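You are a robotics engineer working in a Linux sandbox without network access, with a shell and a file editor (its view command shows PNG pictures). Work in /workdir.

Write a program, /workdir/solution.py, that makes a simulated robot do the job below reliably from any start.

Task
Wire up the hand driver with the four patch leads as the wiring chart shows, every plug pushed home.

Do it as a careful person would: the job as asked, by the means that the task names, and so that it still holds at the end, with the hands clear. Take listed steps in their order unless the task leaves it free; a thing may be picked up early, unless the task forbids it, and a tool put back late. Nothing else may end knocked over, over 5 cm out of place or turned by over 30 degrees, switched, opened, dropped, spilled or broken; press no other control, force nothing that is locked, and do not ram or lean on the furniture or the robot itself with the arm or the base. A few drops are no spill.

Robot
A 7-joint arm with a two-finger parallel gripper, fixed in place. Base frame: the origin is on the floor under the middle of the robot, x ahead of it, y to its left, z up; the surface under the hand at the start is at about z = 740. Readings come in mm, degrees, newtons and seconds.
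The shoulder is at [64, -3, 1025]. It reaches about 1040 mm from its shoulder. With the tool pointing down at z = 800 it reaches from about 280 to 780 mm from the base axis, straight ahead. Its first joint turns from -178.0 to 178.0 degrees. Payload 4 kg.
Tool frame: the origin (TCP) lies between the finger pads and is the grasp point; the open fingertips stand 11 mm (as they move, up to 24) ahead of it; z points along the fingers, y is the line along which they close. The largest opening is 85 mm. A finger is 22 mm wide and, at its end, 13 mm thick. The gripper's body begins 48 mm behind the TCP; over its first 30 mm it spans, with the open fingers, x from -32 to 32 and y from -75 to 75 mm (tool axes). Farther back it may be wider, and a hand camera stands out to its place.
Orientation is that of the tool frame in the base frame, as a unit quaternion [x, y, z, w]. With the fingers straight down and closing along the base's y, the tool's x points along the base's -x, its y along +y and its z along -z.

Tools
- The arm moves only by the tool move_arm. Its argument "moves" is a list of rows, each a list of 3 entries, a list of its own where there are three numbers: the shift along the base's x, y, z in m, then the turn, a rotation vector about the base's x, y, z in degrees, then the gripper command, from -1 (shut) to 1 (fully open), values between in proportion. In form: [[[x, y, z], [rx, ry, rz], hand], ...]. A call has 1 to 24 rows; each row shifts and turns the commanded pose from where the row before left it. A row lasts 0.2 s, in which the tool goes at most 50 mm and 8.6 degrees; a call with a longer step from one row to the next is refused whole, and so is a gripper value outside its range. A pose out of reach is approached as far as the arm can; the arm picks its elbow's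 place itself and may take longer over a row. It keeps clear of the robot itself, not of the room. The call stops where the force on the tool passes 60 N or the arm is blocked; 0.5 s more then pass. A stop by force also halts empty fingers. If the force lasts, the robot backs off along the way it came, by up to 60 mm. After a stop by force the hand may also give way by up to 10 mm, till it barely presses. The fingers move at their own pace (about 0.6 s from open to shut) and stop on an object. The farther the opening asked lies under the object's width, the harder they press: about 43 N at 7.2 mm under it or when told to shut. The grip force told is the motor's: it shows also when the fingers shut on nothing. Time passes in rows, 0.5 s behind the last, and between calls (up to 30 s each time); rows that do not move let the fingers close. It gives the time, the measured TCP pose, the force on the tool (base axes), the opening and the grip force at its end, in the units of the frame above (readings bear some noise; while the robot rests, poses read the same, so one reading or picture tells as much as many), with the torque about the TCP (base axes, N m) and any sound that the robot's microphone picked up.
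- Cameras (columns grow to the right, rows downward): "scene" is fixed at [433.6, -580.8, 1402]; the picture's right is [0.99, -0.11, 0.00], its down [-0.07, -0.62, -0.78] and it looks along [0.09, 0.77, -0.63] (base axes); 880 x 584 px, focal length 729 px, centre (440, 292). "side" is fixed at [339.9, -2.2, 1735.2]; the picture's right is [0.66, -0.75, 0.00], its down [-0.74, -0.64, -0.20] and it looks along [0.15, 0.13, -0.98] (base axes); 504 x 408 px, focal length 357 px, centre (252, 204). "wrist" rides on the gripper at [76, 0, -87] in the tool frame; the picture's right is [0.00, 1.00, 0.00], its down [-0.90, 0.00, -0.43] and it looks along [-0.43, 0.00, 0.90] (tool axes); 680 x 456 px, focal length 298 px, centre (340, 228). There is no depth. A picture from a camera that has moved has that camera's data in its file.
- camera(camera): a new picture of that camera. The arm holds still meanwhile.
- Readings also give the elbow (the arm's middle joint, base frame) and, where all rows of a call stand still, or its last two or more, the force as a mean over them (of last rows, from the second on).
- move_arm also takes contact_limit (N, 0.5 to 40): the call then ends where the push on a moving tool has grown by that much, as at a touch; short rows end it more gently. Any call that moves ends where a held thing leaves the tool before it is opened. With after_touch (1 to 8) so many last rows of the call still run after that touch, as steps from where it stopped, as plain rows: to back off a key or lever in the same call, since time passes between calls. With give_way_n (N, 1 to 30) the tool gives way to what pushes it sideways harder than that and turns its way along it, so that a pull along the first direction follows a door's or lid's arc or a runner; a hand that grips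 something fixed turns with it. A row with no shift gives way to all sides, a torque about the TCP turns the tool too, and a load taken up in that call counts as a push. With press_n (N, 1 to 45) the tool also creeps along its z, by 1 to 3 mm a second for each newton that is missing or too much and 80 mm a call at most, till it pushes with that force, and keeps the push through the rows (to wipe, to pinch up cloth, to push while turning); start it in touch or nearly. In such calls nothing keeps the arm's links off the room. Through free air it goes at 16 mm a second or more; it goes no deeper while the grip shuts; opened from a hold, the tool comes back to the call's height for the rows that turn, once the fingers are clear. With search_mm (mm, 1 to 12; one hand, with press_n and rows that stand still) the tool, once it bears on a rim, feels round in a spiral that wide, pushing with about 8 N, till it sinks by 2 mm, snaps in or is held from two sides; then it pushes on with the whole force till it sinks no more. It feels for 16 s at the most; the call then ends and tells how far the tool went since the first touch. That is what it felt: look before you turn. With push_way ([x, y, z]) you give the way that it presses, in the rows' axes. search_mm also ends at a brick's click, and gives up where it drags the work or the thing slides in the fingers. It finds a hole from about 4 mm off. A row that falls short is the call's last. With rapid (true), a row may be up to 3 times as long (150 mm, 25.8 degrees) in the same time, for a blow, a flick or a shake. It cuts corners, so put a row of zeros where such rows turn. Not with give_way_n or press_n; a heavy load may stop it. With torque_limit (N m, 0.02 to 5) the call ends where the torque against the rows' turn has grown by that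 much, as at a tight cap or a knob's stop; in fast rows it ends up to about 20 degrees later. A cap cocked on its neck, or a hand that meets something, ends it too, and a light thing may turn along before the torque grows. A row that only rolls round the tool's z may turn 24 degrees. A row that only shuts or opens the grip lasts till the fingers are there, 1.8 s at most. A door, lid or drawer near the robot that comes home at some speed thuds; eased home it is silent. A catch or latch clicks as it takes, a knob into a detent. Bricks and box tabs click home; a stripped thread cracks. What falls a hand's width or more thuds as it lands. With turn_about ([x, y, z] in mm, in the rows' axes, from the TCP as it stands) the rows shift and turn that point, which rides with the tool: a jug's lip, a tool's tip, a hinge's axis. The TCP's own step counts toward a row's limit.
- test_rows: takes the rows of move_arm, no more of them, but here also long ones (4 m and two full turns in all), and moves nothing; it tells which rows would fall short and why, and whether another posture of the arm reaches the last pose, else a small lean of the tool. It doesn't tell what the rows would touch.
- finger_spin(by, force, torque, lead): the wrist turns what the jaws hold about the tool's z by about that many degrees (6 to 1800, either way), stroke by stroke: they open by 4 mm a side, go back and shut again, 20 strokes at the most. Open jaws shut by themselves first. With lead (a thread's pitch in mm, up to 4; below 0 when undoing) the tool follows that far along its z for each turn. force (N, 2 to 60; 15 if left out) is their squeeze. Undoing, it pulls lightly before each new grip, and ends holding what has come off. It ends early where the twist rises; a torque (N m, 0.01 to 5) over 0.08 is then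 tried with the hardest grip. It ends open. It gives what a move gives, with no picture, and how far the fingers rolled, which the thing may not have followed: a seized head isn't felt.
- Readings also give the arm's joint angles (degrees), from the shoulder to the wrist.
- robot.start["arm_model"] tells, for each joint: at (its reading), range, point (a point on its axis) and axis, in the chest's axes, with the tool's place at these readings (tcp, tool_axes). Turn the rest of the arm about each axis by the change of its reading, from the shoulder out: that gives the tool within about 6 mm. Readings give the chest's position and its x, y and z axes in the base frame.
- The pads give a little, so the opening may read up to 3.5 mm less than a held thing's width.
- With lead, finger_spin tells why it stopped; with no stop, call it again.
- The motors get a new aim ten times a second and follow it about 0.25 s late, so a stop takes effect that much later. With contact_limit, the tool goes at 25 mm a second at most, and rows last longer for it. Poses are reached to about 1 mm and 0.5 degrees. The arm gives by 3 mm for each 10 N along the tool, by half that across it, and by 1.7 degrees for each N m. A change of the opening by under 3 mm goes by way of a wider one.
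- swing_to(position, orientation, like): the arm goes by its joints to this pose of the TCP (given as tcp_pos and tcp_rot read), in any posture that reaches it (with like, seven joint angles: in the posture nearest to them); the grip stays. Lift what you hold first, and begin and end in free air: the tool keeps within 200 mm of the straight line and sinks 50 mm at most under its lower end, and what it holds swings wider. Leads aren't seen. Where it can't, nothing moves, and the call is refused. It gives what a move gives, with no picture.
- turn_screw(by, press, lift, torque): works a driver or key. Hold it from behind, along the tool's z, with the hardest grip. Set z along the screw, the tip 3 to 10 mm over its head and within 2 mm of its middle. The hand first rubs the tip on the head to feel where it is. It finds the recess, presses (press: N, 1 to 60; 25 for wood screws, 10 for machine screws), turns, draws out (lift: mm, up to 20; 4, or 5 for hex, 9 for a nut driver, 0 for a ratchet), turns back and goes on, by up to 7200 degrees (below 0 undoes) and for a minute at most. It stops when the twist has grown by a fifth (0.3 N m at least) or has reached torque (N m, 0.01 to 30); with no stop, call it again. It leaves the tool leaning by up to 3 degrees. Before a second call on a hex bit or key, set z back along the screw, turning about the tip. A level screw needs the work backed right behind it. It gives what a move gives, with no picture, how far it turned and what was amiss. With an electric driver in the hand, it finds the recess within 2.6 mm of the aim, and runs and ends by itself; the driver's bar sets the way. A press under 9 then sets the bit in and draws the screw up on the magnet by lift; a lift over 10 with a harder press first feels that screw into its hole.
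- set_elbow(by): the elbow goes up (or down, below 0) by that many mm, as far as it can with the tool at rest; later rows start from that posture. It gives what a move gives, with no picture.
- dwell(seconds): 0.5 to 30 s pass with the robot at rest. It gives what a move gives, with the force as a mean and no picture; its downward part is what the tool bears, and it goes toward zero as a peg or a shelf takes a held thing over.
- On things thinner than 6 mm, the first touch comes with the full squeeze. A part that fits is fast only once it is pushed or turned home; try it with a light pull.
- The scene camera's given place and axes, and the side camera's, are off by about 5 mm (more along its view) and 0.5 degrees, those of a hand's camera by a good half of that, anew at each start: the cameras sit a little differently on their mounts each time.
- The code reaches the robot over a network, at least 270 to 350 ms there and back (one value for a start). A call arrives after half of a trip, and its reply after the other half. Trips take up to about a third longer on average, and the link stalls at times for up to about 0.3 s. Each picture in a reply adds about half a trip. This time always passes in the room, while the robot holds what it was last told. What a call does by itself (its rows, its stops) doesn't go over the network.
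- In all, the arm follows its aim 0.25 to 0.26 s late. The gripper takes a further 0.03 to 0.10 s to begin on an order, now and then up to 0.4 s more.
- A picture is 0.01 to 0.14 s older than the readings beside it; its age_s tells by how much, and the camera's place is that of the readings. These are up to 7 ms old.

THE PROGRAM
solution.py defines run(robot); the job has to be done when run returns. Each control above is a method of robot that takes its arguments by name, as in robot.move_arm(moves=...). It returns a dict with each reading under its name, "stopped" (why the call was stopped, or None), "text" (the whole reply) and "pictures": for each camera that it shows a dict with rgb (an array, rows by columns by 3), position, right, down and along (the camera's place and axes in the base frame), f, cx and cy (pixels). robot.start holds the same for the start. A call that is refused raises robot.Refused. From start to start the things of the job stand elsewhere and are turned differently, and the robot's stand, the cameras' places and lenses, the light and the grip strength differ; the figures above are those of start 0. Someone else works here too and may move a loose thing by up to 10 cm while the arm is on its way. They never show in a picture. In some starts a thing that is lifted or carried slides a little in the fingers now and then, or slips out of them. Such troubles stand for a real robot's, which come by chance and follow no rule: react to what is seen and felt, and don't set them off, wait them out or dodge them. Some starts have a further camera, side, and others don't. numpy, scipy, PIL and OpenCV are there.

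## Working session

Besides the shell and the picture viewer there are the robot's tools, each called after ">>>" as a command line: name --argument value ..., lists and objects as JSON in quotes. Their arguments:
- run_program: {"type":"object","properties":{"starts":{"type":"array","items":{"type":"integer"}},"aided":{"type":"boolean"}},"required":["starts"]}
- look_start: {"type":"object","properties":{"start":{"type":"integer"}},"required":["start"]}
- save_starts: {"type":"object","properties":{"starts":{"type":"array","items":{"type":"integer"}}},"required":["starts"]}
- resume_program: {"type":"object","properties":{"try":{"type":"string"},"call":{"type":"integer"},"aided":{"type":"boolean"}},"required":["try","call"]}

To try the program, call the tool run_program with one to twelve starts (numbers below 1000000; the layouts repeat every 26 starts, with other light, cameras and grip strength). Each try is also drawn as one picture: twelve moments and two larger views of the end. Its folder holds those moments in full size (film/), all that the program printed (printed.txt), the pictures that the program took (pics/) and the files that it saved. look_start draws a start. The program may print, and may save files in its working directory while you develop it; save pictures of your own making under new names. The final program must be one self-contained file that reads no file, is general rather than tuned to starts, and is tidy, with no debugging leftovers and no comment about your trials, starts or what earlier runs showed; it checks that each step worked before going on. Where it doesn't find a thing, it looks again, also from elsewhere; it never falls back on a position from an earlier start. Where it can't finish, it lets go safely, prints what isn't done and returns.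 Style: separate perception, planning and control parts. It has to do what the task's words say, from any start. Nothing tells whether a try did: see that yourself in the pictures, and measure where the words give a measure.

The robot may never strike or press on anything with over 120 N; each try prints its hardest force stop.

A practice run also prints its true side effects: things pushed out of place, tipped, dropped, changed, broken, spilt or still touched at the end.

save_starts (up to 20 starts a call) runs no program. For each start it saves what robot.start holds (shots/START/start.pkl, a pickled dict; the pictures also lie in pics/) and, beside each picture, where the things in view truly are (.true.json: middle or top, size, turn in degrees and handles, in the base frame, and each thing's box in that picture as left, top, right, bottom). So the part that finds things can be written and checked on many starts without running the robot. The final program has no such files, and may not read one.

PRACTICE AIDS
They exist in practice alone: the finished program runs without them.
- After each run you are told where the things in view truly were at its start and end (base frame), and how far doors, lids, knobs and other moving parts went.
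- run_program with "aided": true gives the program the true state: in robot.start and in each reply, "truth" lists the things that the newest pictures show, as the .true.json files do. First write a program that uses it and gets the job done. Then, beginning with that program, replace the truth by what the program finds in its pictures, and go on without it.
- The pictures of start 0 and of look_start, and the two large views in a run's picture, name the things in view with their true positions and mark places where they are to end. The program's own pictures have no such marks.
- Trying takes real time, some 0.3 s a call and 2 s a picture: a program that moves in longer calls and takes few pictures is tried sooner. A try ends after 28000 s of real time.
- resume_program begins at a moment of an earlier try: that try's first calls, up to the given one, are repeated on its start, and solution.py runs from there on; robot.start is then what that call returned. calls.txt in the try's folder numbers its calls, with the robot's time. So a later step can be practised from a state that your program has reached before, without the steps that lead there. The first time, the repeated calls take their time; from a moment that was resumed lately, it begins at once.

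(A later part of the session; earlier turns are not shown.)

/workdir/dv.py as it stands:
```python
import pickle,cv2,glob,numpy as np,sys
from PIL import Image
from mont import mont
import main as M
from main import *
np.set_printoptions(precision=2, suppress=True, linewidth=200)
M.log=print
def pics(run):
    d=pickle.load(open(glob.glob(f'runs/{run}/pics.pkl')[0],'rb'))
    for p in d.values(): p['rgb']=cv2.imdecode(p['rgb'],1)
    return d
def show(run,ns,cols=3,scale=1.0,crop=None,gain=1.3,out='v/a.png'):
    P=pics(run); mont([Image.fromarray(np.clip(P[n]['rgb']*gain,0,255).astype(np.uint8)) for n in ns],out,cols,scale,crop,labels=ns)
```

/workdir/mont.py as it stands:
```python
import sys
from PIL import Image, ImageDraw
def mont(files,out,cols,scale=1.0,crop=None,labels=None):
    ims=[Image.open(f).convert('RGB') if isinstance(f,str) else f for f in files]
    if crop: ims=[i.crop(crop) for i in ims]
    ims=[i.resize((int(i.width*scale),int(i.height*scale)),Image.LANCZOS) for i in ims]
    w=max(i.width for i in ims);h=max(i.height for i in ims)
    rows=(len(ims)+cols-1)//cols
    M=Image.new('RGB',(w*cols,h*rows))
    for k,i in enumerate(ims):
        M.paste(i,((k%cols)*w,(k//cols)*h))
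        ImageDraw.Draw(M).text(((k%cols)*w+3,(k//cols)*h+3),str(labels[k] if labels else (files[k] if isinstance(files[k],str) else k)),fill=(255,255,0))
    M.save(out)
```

```bash
cd /workdir && wc -l main.py dbg.py dv.py && sed -n 1,420p main.py
```

```text
 1072 main.py
   49 dbg.py
   13 dv.py
 1134 total
"""Wire up the hand driver with four patch leads.

Units are mm, degrees and newtons, in the base frame. A plug's frame has its
origin in the middle of the plug's body and its x along the pin.
"""
from dataclasses import dataclass, field
from functools import cache, cached_property

import cv2
import numpy as np
from scipy import ndimage
from scipy.optimize import least_squares
from scipy.spatial import cKDTree
from scipy.spatial.transform import Rotation
from scipy.special import expit

# ------------------------------------------------------------------ equipment

# The wiring chart: the two sockets that each lead joins.
CHART = {
    "red": ("power supply 24 V", "hand driver POWER"),
    "yellow": ("stop box OUT", "hand driver STOP"),
    "black": ("hand driver WRIST", "force sensor WRIST"),
    "blue": ("hand driver NET", "computer ROBOT"),
}
# The labelled sockets: place along the row of boxes (to the left) and kind of plug.
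SOCKETS = {
    "power supply 12 V": (430, "red"),
    "power supply 24 V": (370, "red"),
    "stop box OUT": (273, "yellow"),
    "hand driver POWER": (170, "red"),
    "hand driver STOP": (113, "yellow"),
    "hand driver WRIST": (57, "black"),
    "hand driver NET": (0, "blue"),
    "force sensor TIP": (-78, "black"),
    "force sensor WRIST": (-132, "black"),
    "computer ROBOT": (-207, "blue"),
    "computer LAB": (-267, "blue"),
}
HOLE_AREA = {"red": 33.0, "yellow": 43.0, "black": 15.0, "blue": 118.0}
PIN_LENGTH = {"red": 10.0, "yellow": 30.0, "black": 14.0, "blue": 13.0}
TABLE_Z = 740.0
SOCKET_HEIGHT = 35.5
BOX_HEIGHT, BOX_SETBACK = 77.0, 35.0
TEAL_BOX_AT, YELLOW_BOX_AT = -105.0, 273.0
BODY_HALF = np.array([15.0, 8.0, 8.0])
BODY_ROUNDING = 2.5
BOOT_LENGTH, BOOT_RADII = 10.0, (5.0, 3.0)
CABLE_LENGTH, CABLE_RADIUS = 378.0, 2.2
UP = np.array([0.0, 0.0, 1.0])


def turn(yaw=0.0, pitch=0.0, roll=0.0):
    return Rotation.from_euler("ZYX", [yaw, pitch, roll], degrees=True).as_matrix()


def unit(vector):
    return vector / np.linalg.norm(vector)


def wrap(angle):
    return (angle + 180.0) % 360.0 - 180.0


@dataclass
class Pose:
    at: np.ndarray
    axes: np.ndarray

    def point(self, local):
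        return np.asarray(local, float) @ self.axes.T + self.at

    def local(self, point):
        return (np.asarray(point, float) - self.at) @ self.axes

    def __matmul__(self, other):
        return Pose(self.point(other.at), self.axes @ other.axes)

    def inverse(self):
        return Pose(-self.at @ self.axes, self.axes.T)

    def shifted(self, shift):
        return Pose(self.at + shift, self.axes)

    def nudged(self, change):
        """Shift and turn about the pose's own axes."""
        return self @ Pose(change[:3], Rotation.from_rotvec(change[3:], degrees=True).as_matrix())

    @property
    def angles(self):
        return Rotation.from_matrix(self.axes).as_euler("ZYX", degrees=True)


class Trouble(Exception):
    """A step did not work."""


# ----------------------------------------------------------------- perception

FINGER_ROW = 268
CIRCLE = np.array([[np.cos(a), np.sin(a)] for a in np.linspace(0, 2 * np.pi, 24, endpoint=False)])


class View:
    """One picture with its camera's geometry."""

    def __init__(self, picture, mount=np.zeros(6)):
        self.picture = picture
        axes = np.array([picture[name] for name in ("right", "down", "along")], float).T
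        given = Pose(np.array(picture["position"], float), Rotation.from_matrix(axes).as_matrix())
        self.pose = given.nudged(mount)
        self.f = picture["f"]
        self.centre = np.array([picture["cx"], picture["cy"]])
        self.rgb = picture["rgb"]

    def project(self, points):
        local = self.pose.local(points)
        return self.centre + self.f * local[..., :2] / np.maximum(local[..., 2:], 1.0)

    def ray(self, pixel):
        flat = (np.asarray(pixel, float) - self.centre) / self.f
        return np.concatenate([flat, np.ones_like(flat[..., :1])], -1) @ self.pose.axes.T

    def at_height(self, pixel, z):
        ray = self.ray(pixel)
        return self.pose.at + ray * (z - self.pose.at[2]) / np.minimum(ray[..., 2:], -1e-3)

    def sample(self, image, points, outside=np.nan):
        pixel = (self.project(points) - 0.5).astype(np.float32)
        return cv2.remap(image, pixel[..., 0], pixel[..., 1], cv2.INTER_LINEAR, borderValue=outside)

    @cached_property
    def balanced(self):
        """The picture scaled so that the table top is a neutral 1."""
        table = np.median(self.rgb[:200:4, ::4].reshape(-1, 3), axis=0)
        return (self.rgb / np.maximum(table, 1.0)).astype(np.float32)

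    def contrast(self, colour):
        """An image that is high on a lead of this colour and low on the table."""
        weights = {"red": (0, 0.6, 0.4), "yellow": (0, 0, 1), "blue": (0.8, 0.2, 0), "black": (0.3, 0.5, 0.2)}
        return 1.0 - self.balanced @ np.array(weights[colour], np.float32)

    def mask(self, colour):
        red, green, blue = cv2.split(cv2.GaussianBlur(self.balanced, (0, 0), 0.6))
        top = np.maximum(np.maximum(red, green), blue) + 0.05
        if colour == "red":
            return (red - green > 0.4 * top) & (green - blue < 0.25 * top)
        if colour == "yellow":
            return (green - blue > 0.3 * top) & (red > 0.9 * green)
        if colour == "blue":
            return (blue - red > 0.35 * top) & (blue - green > 0.2 * top)
        if colour == "teal":
            return (green - red > 0.25 * top) & (abs(blue - green) < 0.22 * top)
        level = cv2.morphologyEx((red + green + blue) / 3, cv2.MORPH_CLOSE, np.ones((61, 61)))
        low = np.minimum(np.minimum(red, green), blue)
        return (top - 0.05 < 0.58 * np.minimum(level, 1.2)) & (top - 0.05 - low < 0.3 * top)


def guess_row(view):
    """A rough frame of the row of boxes (x into the sockets) from the two coloured boxes."""
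    places = []
    for colour in ("teal", "yellow"):
        mask = cv2.morphologyEx(view.mask(colour).astype(np.uint8), cv2.MORPH_CLOSE, np.ones((5, 5)))
        mask = cv2.morphologyEx(mask, cv2.MORPH_OPEN, np.ones((7, 7)))
        _, _, stats, centres = cv2.connectedComponentsWithStats(mask)
        blobs = []
        for area, centre in zip(stats[1:, cv2.CC_STAT_AREA], centres[1:]):
            place = view.at_height(centre, TABLE_Z + 0.7 * BOX_HEIGHT)
            if 1500 < area * (view.pose.local(place)[2] / view.f) ** 2 < 25000:
                blobs.append(place)
        places.append(blobs)
    span = YELLOW_BOX_AT - TEAL_BOX_AT
    pairs = [(abs(np.linalg.norm(b - a) - span), a, b) for a in places[0] for b in places[1]]
    if not pairs or min(pair[0] for pair in pairs) > 45:
        return None
    _, teal, yellow = min(pairs, key=lambda pair: pair[0])
    left = unit(yellow - teal)
    middle = Pose((teal + yellow) / 2, turn(np.degrees(np.arctan2(-left[0], left[1]))))
    origin = middle.point([-BOX_SETBACK, -(YELLOW_BOX_AT + TEAL_BOX_AT) / 2, 0])
    return Pose(np.array([origin[0], origin[1], TABLE_Z + SOCKET_HEIGHT]), middle.axes)


def centre_hole(view, grey, place, axes):
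    """Centre and area of a dark hole in a plain light plate near this place, or None."""
    u, v = np.meshgrid(*[np.arange(-10, 10.01, 0.25)] * 2)
    inner = (abs(u) < 8.5) & (abs(v) < 7)
    plate = ~inner & (abs(v) < 9)
    for _ in range(3):
        patch = view.sample(grey, place + u[..., None] * axes[:, 1] + v[..., None] * axes[:, 2])
        if np.isnan(patch).any():
            return None
        light, dark = np.median(patch[plate]), np.median(patch[np.hypot(u, v) < 1.2])
        if dark > 0.6 * light:
            return None
        weight = np.clip((0.85 * light - patch) / (0.75 * light - 0.9 * dark), 0, 1) * inner
        place = place + ((weight * u).sum() * axes[:, 1] + (weight * v).sum() * axes[:, 2]) / weight.sum()
    if patch[plate].std() > 0.12 * light:
        return None
    return place, weight.sum() / 16


def find_holes(view, row):
    """Socket holes in a picture, as (place at the sockets' height, area)."""
    grey = view.rgb.astype(np.float32).mean(2)
    smooth = cv2.GaussianBlur(grey, (0, 0), 0.7)
    spots = smooth < 0.62 * cv2.morphologyEx(smooth, cv2.MORPH_CLOSE, np.ones((21, 21)))
    _, _, stats, centres = cv2.connectedComponentsWithStats(spots.astype(np.uint8))
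    holes = []
    for (_, _, width, height, area), centre in zip(stats[1:], centres[1:]):
        place = view.at_height(centre + 0.5, row.at[2])
        if area >= 5 and max(width, height) < 60 and abs(row.local(place)[0]) < 70:
            hole = centre_hole(view, grey, place, row.axes)
            if hole:
                holes.append((view.at_height(view.project(hole[0]), row.at[2]), hole[1]))
    return holes


def name_holes(holes, row):
    """The socket's name (or None) for each hole, by the pattern of spacings and hole sizes."""
    names = list(SOCKETS)
    pattern = np.array([[0, SOCKETS[name][0], 0] for name in names], float)
    places = np.array([place for place, _ in holes]).reshape(-1, 3)
    sizes = np.array([HOLE_AREA[SOCKETS[name][1]] for name in names])
    alike = abs(np.log(np.array([area for _, area in holes])[:, None] / sizes)) < 0.45
    best_score, best = 0.0, [None] * len(holes)
    for hole, socket in zip(*np.nonzero(alike)):
        for skew in np.arange(-12, 12.1, 0.75):
            axes = turn(skew) @ row.axes
            trial = Pose(places[hole] - axes @ pattern[socket], axes)
            miss = np.linalg.norm(places[:, None] - trial.point(pattern), axis=2)
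            fit = np.maximum(1 - miss / 12, 0) * alike
            if fit.max(1).sum() > best_score:
                best_score = fit.max(1).sum()
                best = [names[line.argmax()] if line.max() > 0 else None for line in fit]
    return best


def adjust_row(sightings, row):
    """Solve the row's frame, each socket's place and the camera's mounting error together.

    A sighting is (picture, socket name, pixel).
    """
    names = sorted({name for _, name, _ in sightings})
    given = [View(picture) for picture, _, _ in sightings]

    def unpack(x):
        frame = Pose(row.at + x[6:9], turn(x[9]) @ row.axes)
        offsets = x[10:].reshape(-1, 3)
        return frame, {name: frame.point(off + [0, SOCKETS[name][0], 0]) for name, off in zip(names, offsets)}

    def errors(x):
        places = unpack(x)[1]
        mount = Pose(np.zeros(3), np.eye(3)).nudged(x[:6])
        pixels = []
        for view, (_, name, pixel) in zip(given, sightings):
            local = mount.local(view.pose.local(places[name]))
            pixels.append(view.centre + view.f * local[:2] / local[2] - pixel)
        return np.concatenate([np.ravel(pixels) / 0.15, x[:3] / 3, x[3:6] / 0.4, x[10:] / 0.3])

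    x = least_squares(errors, np.zeros(10 + 3 * len(names)), x_scale="jac").x
    solved = least_squares(errors, x, x_scale="jac", loss="soft_l1", f_scale=2.0)
    frame, places = unpack(solved.x)
    return frame, places, solved.x[:6], 0.15 * np.median(abs(solved.fun[:2 * len(sightings)]))


def ring(x, radius):
    return np.column_stack([np.full(len(CIRCLE), x), radius * CIRCLE])


def plug_parts(view, plug):
    """Points, in the plug's frame, whose hulls in this picture are its body, boot and cable stub."""
    sight = unit(plug.local(view.pose.at))
    across = unit(np.cross(sight, view.pose.axes[:, 0] @ plug.axes))
    disc = BODY_ROUNDING * CIRCLE @ np.array([across, np.cross(sight, across)])
    body = ((CORNERS * (BODY_HALF - BODY_ROUNDING))[:, None] + disc).reshape(-1, 3)
    back = -BODY_HALF[0] - BOOT_LENGTH
    boot = np.vstack([ring(-BODY_HALF[0], BOOT_RADII[0]), ring(back, BOOT_RADII[1])])
    return body, boot, np.vstack([ring(back + 1, 2.3), ring(back - 12, 3.0)])


def paint(view, points):
    """A mask of the convex hull of these points."""
    image = np.zeros(view.rgb.shape[:2], np.uint8)
    hull = cv2.convexHull(np.clip((view.project(points) - 0.5) * 8, -1e6, 1e6).astype(np.int32))
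    return cv2.fillConvexPoly(image, hull, 1, shift=3).view(bool)


def silhouette(view, plug):
    body, boot, _ = plug_parts(view, plug)
    return paint(view, plug.point(body)) | paint(view, plug.point(boot))


def outline(view, plug):
    """Points of the plug's outline, in its frame, with their outward normals in the picture."""
    rims = []
    for part in plug_parts(view, plug):
        pixels = view.project(plug.point(part))
        hull = cv2.convexHull(pixels.astype(np.float32), returnPoints=False)[:, 0]
        hull = np.append(hull, hull[0])
        rims.append((part[hull], pixels[hull]))
    points, normals = [], []
    for index, (corners, pixels) in enumerate(rims[:2]):
        sides = np.diff(pixels, axis=0)
        run = np.append(0, np.cumsum(np.hypot(*sides.T)))
        steps = np.arange(0, run[-1], 1.5)
        side = sides[np.searchsorted(run, steps, side="right") - 1]
        point = np.column_stack([np.interp(steps, run, axis) for axis in corners.T])
        seen = view.project(plug.point(point))
        normal = side[:, ::-1] * [1, -1] / np.hypot(*side.T)[:, None]
        normal *= np.sign(((seen - pixels.mean(0)) * normal).sum(1))[:, None]
        free = (seen > 3).all(1) & (seen < np.array(view.rgb.shape[1::-1]) - 3).all(1)
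        for _, other in rims[:index] + rims[index + 1:]:
            polygon = other.astype(np.float32)
            free &= np.array([cv2.pointPolygonTest(polygon, tuple(p), True) < -1.2 for p in seen])
        points.append(point[free])
        normals.append(normal[free])
    return np.vstack(points), np.vstack(normals)


def find_edges(image, pixels, normals, reach):
    """Where the image falls most steeply along each normal, and by how much."""
    steps = np.arange(-reach - 1, reach + 1.01, 0.25)
    spots = pixels[:, None] + steps[:, None] * normals[:, None] - 0.5
    values = ndimage.map_coordinates(image, [spots[..., 1], spots[..., 0]], mode="nearest", prefilter=False)
    fall, steps = values[:, :-4] - values[:, 4:], steps[2:-2]
    peak = np.clip((fall * np.exp(-0.25 * (steps / reach) ** 2)).argmax(1), 1, len(steps) - 2)
    before, top, after = (fall[np.arange(len(peak)), peak + k] for k in (-1, 0, 1))
    fine = np.clip(0.5 * (before - after) / np.minimum(before - 2 * top + after, -1e-6), -1, 1)
    return steps[peak] + 0.25 * fine, top


EDGE_BIAS = 0.55
FLAT = (30, 30, 0.01, 0.01, 0.01, 30)
LOOSE = (30, 30, 3, 4, 4, 30)


def fit_plug(views, colour, guess, freedom, reaches=(6, 4, 2, 2), keep=None):
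    """Fit the plug's outline to the pictures' edges; gives its pose and the share of edges that agree.

    freedom is how far the pose may be expected to differ from the guess, along and about its axes.
    """
    images = [view.contrast(colour) for view in views]
    change = np.zeros(6)
    for reach in reaches:
        plug, matches, count = guess.nudged(change), [], 0
        for view, image in zip(views, images):
            points, normals = outline(view, plug)
            if keep:
                points, normals = points[keep(points)], normals[keep(points)]
            if len(points) < 8:
                return guess, 0.0
            pixels = view.project(plug.point(points))
            offset, fall = find_edges(image, pixels, normals, reach)
            clear = fall > max(0.25 * np.median(fall), 0.015)
            edges = pixels + normals * (offset + EDGE_BIAS)[:, None]
            matches.append((view, points[clear], normals[clear], edges[clear]))
            count += len(points)

        def misses(x):
            moved = guess.nudged(x)
            return np.concatenate([((view.project(moved.point(points)) - edges) * normals).sum(1)
                                   for view, points, normals, edges in matches])

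        def errors(x):
            miss, scale = misses(x), reach / 5
            return np.append(np.sign(miss) * np.sqrt(np.log1p((miss / scale) ** 2)), x / freedom)

        change = least_squares(errors, change, max_nfev=15).x
    return guess.nudged(change), np.count_nonzero(abs(misses(change)) < 0.7) / count


def table_area(view, row):
    """The part of a wrist picture that shows the table before the boxes, clear of the fingers."""
    rows, columns = np.indices(view.rgb.shape[:2])
    local = row.local(view.at_height(np.stack([columns, rows], -1) + 0.5, row.at[2] - SOCKET_HEIGHT))
    return (local[..., 0] < -2) & (local[..., 0] > -420) & (rows < FINGER_ROW)


def in_picture(view, plug):
    ends = view.project(plug.point([[-32, 0, 0], [22, 0, 0]]))
    return (ends > 2).all() and (ends < np.array(view.rgb.shape[1::-1]) - 2).all()


def find_plugs(view, colour, row, plugged):
    """The plugs of this colour that lie on the table, best seen first."""
    whole = view.mask(colour)
    mask = whole & table_area(view, row)
    for plug in plugged:
        mask &= ~ndimage.binary_dilation(silhouette(view, plug), iterations=2)
    height = row.at[2] - SOCKET_HEIGHT + BODY_HALF[2]
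    found = []
    for _ in range(6):
        depth = cv2.GaussianBlur(cv2.distanceTransform(mask.astype(np.uint8), cv2.DIST_L2, 5), (0, 0), 1.5)
        seed = np.array(np.unravel_index(depth.argmax(), depth.shape)[::-1])
        place = view.at_height(seed + 0.5, height)
        scale = view.pose.local(place)[2] / view.f
        if depth.max() * scale < 4.5:
            break
        near = np.zeros(mask.shape, np.uint8)
        cv2.circle(near, tuple(map(int, seed)), int(20 / scale), 1, -1)
        core = (depth > 0.6 * depth.max()) & near.view(bool)
        place = view.at_height(np.argwhere(core).mean(0)[::-1] + 0.5, height)
        trials = [Pose(place, turn(yaw)) for yaw in range(-180, 180, 12)]
        plug = max(trials, key=lambda trial: plug_likeness(view, whole, trial))
        plug, agree = fit_plug([view], colour, plug, FLAT, reaches=(4, 3, 2))
        score = plug_likeness(view, whole, plug) + agree
        if score > 1.1 and in_picture(view, plug):
            found.append((score, plug))
            mask &= ~ndimage.binary_dilation(silhouette(view, plug), iterations=2)
        mask &= ~ndimage.binary_dilation(core, iterations=3)
    return [plug for _, plug in sorted(found, key=lambda item: -item[0])]


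def plug_likeness(view, mask, plug):
    """About 1 where the mask has a body, a boot behind it, and nothing round it or at the pin."""
    body = np.mgrid[-13:14:3.25, -6:7:3, 5:6].reshape(3, -1).T
    boot = np.mgrid[-32:-17:2, -1:2, 0:1].reshape(3, -1).T
    sight = plug.local(view.pose.at)
    width = 11 + 7 * abs(sight[1] / sight[2])
```

```bash
cd /workdir && cat dbg.py dv.py
```

```text
# ---- development only
import time as _time
np.set_printoptions(precision=2, suppress=True, linewidth=200)
_N = [0]


def _fmt(a):
    if isinstance(a, (float, np.floating)): return "%.2f" % a
    if isinstance(a, (list, tuple)): return "(" + ", ".join(map(_fmt, a)) + ")"
    if isinstance(a, Pose): return "<%s %s>" % (a.at.round(1), a.angles.round(1))
    return str(a)


def log(*a):
    print("[%d]" % _N[0], *map(_fmt, a))


class _Spy:
    def __init__(s, r):
        s.r = r; s.start = r.start; s.Refused = r.Refused; s.f = open("trace.txt", "w"); s.pics = {}

    def __getattr__(s, name):
        def call(**k):
            out = getattr(s.r, name)(**k); _N[0] += 1
            if name == "camera":
                p = out["pictures"][k["camera"]]
                s.pics[_N[0]] = dict(p, rgb=cv2.imencode(".png", p["rgb"])[1], truth=out.get("truth"))
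                print(_N[0], "camera", k["camera"], file=s.f)
            elif "tcp_pos" in out:
                print(_N[0], name, len(k.get("moves", [])), {a: b for a, b in k.items() if a not in ("moves", "push_way", "orientation")} or "", out["tcp_pos"], "F", out.get("mean force", out["wrist_force"]), out["finger_gap"], np.round(out["joint angles"]).astype(int).tolist(), out.get("heard", ""), out["stopped"] or "", file=s.f)
            else:
                print(_N[0], name, out["text"], file=s.f)
            s.f.flush()
            return out
        return call


_run = run


def run(robot):
    import pickle
    spy = _Spy(robot)
    try:
        _run(spy)
    finally:
        pickle.dump(spy.pics, open("pics.pkl", "wb"))
import pickle,cv2,glob,numpy as np,sys
from PIL import Image
from mont import mont
import main as M
from main import *
np.set_printoptions(precision=2, suppress=True, linewidth=200)
M.log=print
def pics(run):
    d=pickle.load(open(glob.glob(f'runs/{run}/pics.pkl')[0],'rb'))
    for p in d.values(): p['rgb']=cv2.imdecode(p['rgb'],1)
    return d
def show(run,ns,cols=3,scale=1.0,crop=None,gain=1.3,out='v/a.png'):
    P=pics(run); mont([Image.fromarray(np.clip(P[n]['rgb']*gain,0,255).astype(np.uint8)) for n in ns],out,cols,scale,crop,labels=ns)
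```

```bash
cd /workdir && sed -n 420,760p main.py
```

```text
    width = 11 + 7 * abs(sight[1] / sight[2])
    length = 18 + 7 * abs(sight[0] / sight[2])
    beside = np.array([[x, y, 0] for x in range(-12, 13, 3) for y in (-width, width)])
    ahead = np.array([[length + x, y, 0] for x in (0, 3, 6) for y in (-1, 0, 1)])
    image = mask.view(np.uint8)
    share = [view.sample(image, plug.point(part)[None], 0).mean() for part in (body, boot, beside, ahead)]
    return 0.6 * share[0] + 0.4 * share[1] - 0.5 * share[2] - 0.3 * share[3]


def cable_points(view, colour, row, course, lowest):
    """Where a lead is seen; each pixel gets the height of the nearest part of its modelled course."""
    mask = view.mask(colour) & table_area(view, row)
    labels, count = ndimage.label(mask, np.ones((3, 3)))
    long = [max(box[0].stop - box[0].start, box[1].stop - box[1].start) >= 10 for box in ndimage.find_objects(labels)]
    pixels = np.argwhere(np.append(False, long)[labels] if count else mask)[::3, ::-1] + 0.5
    heights = np.full(len(pixels), float(lowest))
    if course is not None and len(pixels):
        heights = np.maximum(heights, course[cKDTree(view.project(course)).query(pixels)[1], 2])
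    return view.at_height(pixels, heights[:, None]).reshape(-1, 3)


# ------------------------------------------------------------------- planning

TOOL_DOWN = np.diag([-1.0, 1.0, -1.0])
FINGER_REACH, FINGER_HALF_WIDTH, FINGER_THICKNESS = 23.8, 11.0, 13.0
APPROACH_GAP = 25.0
BODY_GRIP, CABLE_GRIPS = -2.5, (-42.0, -58.0)
# Corners of the hand in the tool frame: fingers, their links, the body and the camera.
HAND = np.vstack([CORNERS * half + middle for half, middle in (
    ((11, 26, 19), (0, 0, 5)), ((19.5, 22, 13), (0, 0, -35)), ((14, 46, 12), (0, 0, -30)),
    ((19.5, 68, 22), (0, 0, -68)), ((37, 30, 30), (0, 0, -78)), ((22, 22, 20), (86, 0, -98)))])


def attitude(yaw, lean):
    """Tool axes with the fingers pointing down, leaning forward, and the camera behind them."""
    return turn(yaw, -lean) @ TOOL_DOWN


def level(plug):
    return Pose(plug.at, turn(plug.angles[0]))


def bend_cable(first, second, table_z, second_held=True, pieces=20):
    """The course of a springy cable between two plugs, and the heading it gives the second."""
    start, end = (plug.point([-BODY_HALF[0] - BOOT_LENGTH, 0, 0]) for plug in (first, second))
    leave = np.radians(first.angles[0] + 180)
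    sweep = -np.pi * (1 if first.local(second.at)[1] > 0 else -1)
    arrive = np.radians(second.angles[0])
    arrive += 2 * np.pi * np.round((leave + sweep - arrive) / (2 * np.pi))

    def trace(headings):
        steps = np.column_stack([np.cos(headings), np.sin(headings)]) * CABLE_LENGTH / pieces
        return start[:2] + np.vstack([[0, 0], np.cumsum(steps, 0)])

    def strain(headings):
        ends = [1.4 * (headings[0] - leave), (1.4 if second_held else 0.2) * (headings[-1] - arrive)]
        return np.concatenate([ends, np.diff(headings), 0.1 * (trace(headings)[-1] - end[:2])])

    headings = least_squares(strain, np.linspace(leave, arrive, pieces), max_nfev=40).x
    run = np.arange(0, CABLE_LENGTH, 4.0)
    course = [np.interp(run, np.linspace(0, CABLE_LENGTH, pieces + 1), axis) for axis in trace(headings).T]
    floor = table_z + CABLE_RADIUS
    droop = [(tip[2] - floor) * np.cos(np.clip(way / (40 + 2.7 * (tip[2] - floor)), 0, 1) * np.pi / 2) ** 2
             for tip, way in ((start, run), (end, CABLE_LENGTH - run))]
    return np.column_stack(course + [floor + np.maximum(*droop)]), np.degrees(headings[-1])


def nearness(plug, points, first, last, half_width, blur):
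    """From 0 to 1: whether any point is over a strip that runs from first to last along the plug."""
    if not len(points):
        return 0.0
    local = level(plug).local(points)
    outside = np.maximum(abs(local[:, 0] - (first + last) / 2) - (last - first) / 2, abs(local[:, 1]) - half_width)
    return float(expit(-outside.min() / blur))


@dataclass
class Clutter:
    """Points of other leads: those that could lie on a plug, and all at their own height."""
    over: np.ndarray
    around: np.ndarray
    blur: float

    def cover(self, plug, colour):
        return nearness(plug, self.over, -BODY_HALF[0], BODY_HALF[0] + PIN_LENGTH[colour], 7, self.blur)

    def under_fingers(self, plug, grip, lowest):
        points = self.around[self.around[:, 2] > lowest]
        length, width = FINGER_HALF_WIDTH + 2, APPROACH_GAP / 2 + FINGER_THICKNESS + 1
        return nearness(plug, points, grip - length, grip + length, width, self.blur)

    def hindrance(self, plug, colour, table_z):
        return (10 * self.cover(plug, colour) + 3 * self.under_fingers(plug, BODY_GRIP, table_z + 6)
                + 0.7 * self.under_fingers(plug, BODY_GRIP, table_z))


def plug_points(plug, colour):
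    body = np.mgrid[-22:16:4, -8:9:4, 8:9].reshape(3, -1).T
    pin = [[BODY_HALF[0] + x, 0, 3] for x in np.arange(2, PIN_LENGTH[colour] + 1, 4)]
    return plug.point(np.vstack([body, pin]))


class Planner:
    """Chooses grips and the order of work, given the row of boxes and the arm's size."""

    def __init__(self, row, sockets, start):
        self.row, self.sockets = row, sockets
        self.table_z = row.at[2] - SOCKET_HEIGHT
        joints = np.array(start["arm_model"]["point"], float)
        self.shoulder = joints[1] + start["chest position"]
        self.hand_length = np.linalg.norm(joints[5] - start["arm_model"]["tcp"])
        stretch = np.linalg.norm(joints[3] - joints[1]) + np.linalg.norm(joints[5] - joints[3])
        self.reach = (0.36 * stretch, 0.97 * stretch)

    def seat(self, name):
        """The pose of a plug that is home in this socket."""
        return Pose(self.sockets[name] - BODY_HALF[0] * self.row.axes[:, 0], self.row.axes)

    def over_row(self, back, along, height, yaw=0.0, lean=0.0):
        place = self.row.point([-back, along, height - SOCKET_HEIGHT])
        return self.within_reach(Pose(place, attitude(self.row.angles[0] + yaw, lean)))

    def wrist(self, tool):
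        return tool.point([0, 0, -self.hand_length]) - self.shoulder

    def reach_margin(self, tool):
        distance = np.linalg.norm(self.wrist(tool))
        return min(distance - self.reach[0], self.reach[1] - distance)

    def within_reach(self, tool):
        """The pose, moved level toward or away from the shoulder as far as the arm needs."""
        wrist = self.wrist(tool)
        distance = np.clip(np.linalg.norm(wrist), self.reach[0] + 15, self.reach[1] - 10)
        out = np.sqrt(max(distance ** 2 - wrist[2] ** 2, 0.0)) - np.hypot(*wrist[:2])
        return tool.shifted(out * unit(wrist * [1, 1, 0]))

    def box_margin(self, tool):
        """How far the hand stays from the boxes and the stop button."""
        x, _, z = (self.row.local(tool.point(HAND)) + SOCKET_HEIGHT * UP).T
        return min(np.maximum(-x, z - BOX_HEIGHT).min(), np.maximum(10 - x, z - BOX_HEIGHT - 25).min())

    def grip(self, plug, lean, clearance=2.0, along=BODY_GRIP, facing=0.0):
        """The tool's pose for a grip on the plug's sides, with the fingertips this far over the table."""
        axes = attitude(plug.angles[0] + facing, lean)
        tips = level(plug).point([along, 0, 0])
        tips[2] = plug.at[2] - BODY_HALF[2] + clearance + FINGER_HALF_WIDTH * abs(np.sin(np.radians(lean)))
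        return Pose(tips - FINGER_REACH * axes[:, 2], axes)

    def strain(self, tool):
        """Under 1 for a pose that the arm takes with ease and clear of the boxes."""
        wrist = self.wrist(tool)
        heading = np.degrees(np.arctan2(-tool.axes[0, 1], tool.axes[1, 1]) - np.arctan2(wrist[1], wrist[0]))
        margins = [self.reach_margin(tool) / 12, (self.box_margin(tool) - 2) / 3, (115 - abs(wrap(heading - 25))) / 8]
        return float(np.exp(-np.clip(margins, -5, 20)).sum())

    def lean_for(self, plug, name):
        """The lean that suits both picking the plug up and pushing it in, or None."""
        def cost(lean):
            return max(self.strain(self.grip(pose, lean)) for pose in (plug, self.seat(name)))

        costs = {lean: cost(lean) for lean in (5, 8, 12, 16, 20, 25)}
        lean = min(costs, key=lambda lean: costs[lean] + abs(lean - 12) / 60)
        return lean if costs[lean] < 1 else None

    def top_view(self, plug):
        """A tool pose with the camera high and nearly straight over the plug."""
        return self.within_reach(Pose(plug.at + self.row.axes @ [58, 0, 130], attitude(self.row.angles[0], 0)))

    def pair_up(self, colour, plugs, plugged):
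        """Which lying plug goes to which free socket, so that the lead is not crossed over itself."""
        free = [name for name in CHART[colour] if name not in plugged]
        plugs = plugs[:len(free)]
        if len(plugs) == 2:
            left = sum(plug.axes[:, 1] for plug in plugs) + 1.2 * self.row.axes[:, 1]
            plugs = sorted(plugs, key=lambda plug: -plug.at @ left)
        elif plugs:
            free.sort(key=lambda name: np.linalg.norm(self.sockets[name] - plugs[0].at))
        return dict(zip(free, plugs))

    def foresee(self, colour, lying, done):
        """A lead's plugs, by socket, and its course, once those for the sockets in done are in."""
        ends = {name: self.seat(name) if name in done else lying.get(name) for name in CHART[colour]}
        if any(plug is None for plug in ends.values()):
            return ends, None
        first, second = sorted(ends, key=lambda name: name not in done)
        swings = first in done and first in lying and second not in done
        course, heading = bend_cable(ends[first], ends[second], self.table_z, second_held=not swings)
        if swings:
            ends[second] = Pose(ends[second].at, turn(heading))
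        return ends, course

    def next_socket(self, lying, plugged, seen, setbacks):
        """The socket to serve next, in an order that lays the least cable over plugs still to be fetched."""
        @cache
        def lead(colour, fresh):
            if not fresh:
                return lying, seen[colour]
            ends, course = self.foresee(colour, lying, set(plugged) | fresh)
            parts = [plug_points(plug, colour) for plug in ends.values() if plug is not None]
            points = np.vstack(parts + ([] if course is None else [course]))
            return ends, Clutter(points, points, 5.0)

        @cache
        def awkward(name, fresh):
            plug = lead(SOCKETS[name][1], fresh)[0][name]
            skew = wrap(plug.angles[0] - self.row.angles[0])
            return (skew / 70) ** 2 + (4 if self.lean_for(plug, name) is None else 0)

        @cache
        def hindered(name, fresh, other, other_fresh):
            colour = SOCKETS[name][1]
            return lead(other, other_fresh)[1].hindrance(lead(colour, fresh)[0][name], colour, self.table_z)

        def step_cost(name, done):
            fresh = {colour: done & set(names) for colour, names in CHART.items()}
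            own = SOCKETS[name][1]
            cost = awkward(name, fresh[own])
            cost += sum(hindered(name, fresh[own], other, fresh[other]) for other in CHART if other != own)
            return cost if done else cost + 1.5 * setbacks.get(name, 0)

        @cache
        def best(done):
            options = [(step_cost(name, done) + best(done | {name})[0], name) for name in lying if name not in done]
            return min(options, default=(0.0, None))

        log("plan", best(frozenset()), {name: round(step_cost(name, frozenset()), 1) for name in lying})
        return best(frozenset())[1]

    def clear_spot(self, plug, name, clutter, partner, feasible):
        """A pose near by where the plug can be laid down and picked up with ease."""
        colour, here = SOCKETS[name][1], self.row.local(plug.at)
        spots = []
        for back in range(75, 260, 15):
            for along in here[1] + np.arange(-90, 91, 15):
                spot = Pose(self.row.point([-back, along, BODY_HALF[2] - SOCKET_HEIGHT]), self.row.axes)
                if partner is None or 60 < np.linalg.norm(partner.at - spot.at) < 0.75 * CABLE_LENGTH:
                    hindrance = sum(item.hindrance(spot, colour, self.table_z) for item in clutter)
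                    spots.append((hindrance + np.linalg.norm(spot.at - plug.at) / 80, spot))
        rated = []
        for cost, spot in sorted(spots, key=lambda item: item[0])[:40]:
            if self.lean_for(spot, name) is not None:
                rated.append((cost + feasible(spot), spot))
        return min(rated, key=lambda item: item[0])[1] if rated else None

    def shift_for(self, plug, name, clutter, partner):
        """How to bring a plug that is covered or out of the way to a better place: grip, goal, lift."""
        colour = SOCKETS[name][1]
        covered = any(item.cover(plug, colour) > 0.5 for item in clutter)

        def snag(pose, along):
            return sum(3 * item.under_fingers(pose, along, self.table_z) for item in clutter)

        options = []
        for along in (BODY_GRIP,) + CABLE_GRIPS:
            on_body = along == BODY_GRIP
            for facing in (0, 180):
                for lean in (-20, -10, 0, 10, 20, 28):
                    tool = self.grip(plug, lean, 3.0 if on_body else 1.0, along, facing)
                    cost = 5 * self.strain(tool) + snag(plug, along) + abs(lean) / 40 + facing / 180
                    options.append((cost + (3 * covered if on_body else 1.5), along, tool))
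        _, along, tool = min(options, key=lambda item: item[0])
        if self.strain(tool) > 2:
            raise Trouble("the plug lies where the hand cannot get at it")
        hold = level(plug).inverse() @ tool
        skew = wrap(self.row.angles[0] - plug.angles[0])

        def goal_for(spot):
            goals = [Pose(spot.at, turn(plug.angles[0] + share * skew)) @ hold for share in (1, 0.75, 0.5, 0.25, 0)]
            return min(enumerate(goals), key=lambda item: 0.3 * item[0] + self.strain(item[1]))[1]

        def feasible(spot):
            way = [Pose(plug.at + share * (spot.at - plug.at), plug.axes) for share in (0.33, 0.66, 1)]
            return 3 * self.strain(goal_for(spot)) + (max(snag(pose, along) for pose in way) if covered else 0)

        spot = self.clear_spot(plug, name, clutter, partner, feasible)
        if spot is None:
            raise Trouble("there is no clear place for the plug")
        return tool, goal_for(spot), 2.0 if covered or along != BODY_GRIP else 30.0


# -------------------------------------------------------------------- control

POSTURE = [-20, 20, -50, 85, -160, -75, -30]
SAFE_HEIGHT = 150.0
CARRY_RISE = 20.0
READY_BACK = 80.0


class Arm:
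    """Moves the tool to poses, and keeps the latest readings."""

    def __init__(self, robot):
        self.robot = robot
        self.reading = robot.start
        self.grip = 1.0
        self.mount = np.zeros(6)

    @property
    def pose(self):
        axes = Rotation.from_quat(self.reading["tcp_rot"]).as_matrix()
        return Pose(np.array(self.reading["tcp_pos"], float), axes)

    @property
    def force(self):
        return np.array(self.reading.get("mean force", self.reading["wrist_force"]), float)

    @property
    def gap(self):
        return self.reading["finger_gap"]

    @property
    def holds_plug(self):
        return self.grip == -1 and abs(self.gap - 2 * BODY_HALF[1]) < 1.5

    def row(self, shift=(0, 0, 0), rotation=(0, 0, 0)):
        return [(np.asarray(shift) / 1000).tolist(), np.asarray(rotation, float).tolist(), self.grip]

    def send(self, rows, **options):
        """Run the rows; gives the reason if they were stopped."""
        for first in range(0, len(rows), 24):
            self.reading = self.robot.move_arm(moves=rows[first:first + 24], **options)
            if self.reading["stopped"]:
                break
        return self.reading["stopped"]

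    @staticmethod
    def offset(start, goal):
        return goal.at - start.at, Rotation.from_matrix(goal.axes @ start.axes.T).as_rotvec(degrees=True)

    def travel(self, *poses, step=40.0, **options):
        """Go in straight lines through the poses; gives the reason if the move was stopped."""
        rows, here = [], self.pose
        for pose in poses:
            shift, rotation = self.offset(here, pose)
            count = int(max(np.linalg.norm(shift) / step, np.linalg.norm(rotation) / min(step / 3, 8))) + 1
            rows += [self.row(shift / count, rotation / count)] * count
            here = pose
        return self.send(rows, **options)

    def move(self, *poses, step=40.0, **options):
        """Like travel, but the tool has to get there."""
```

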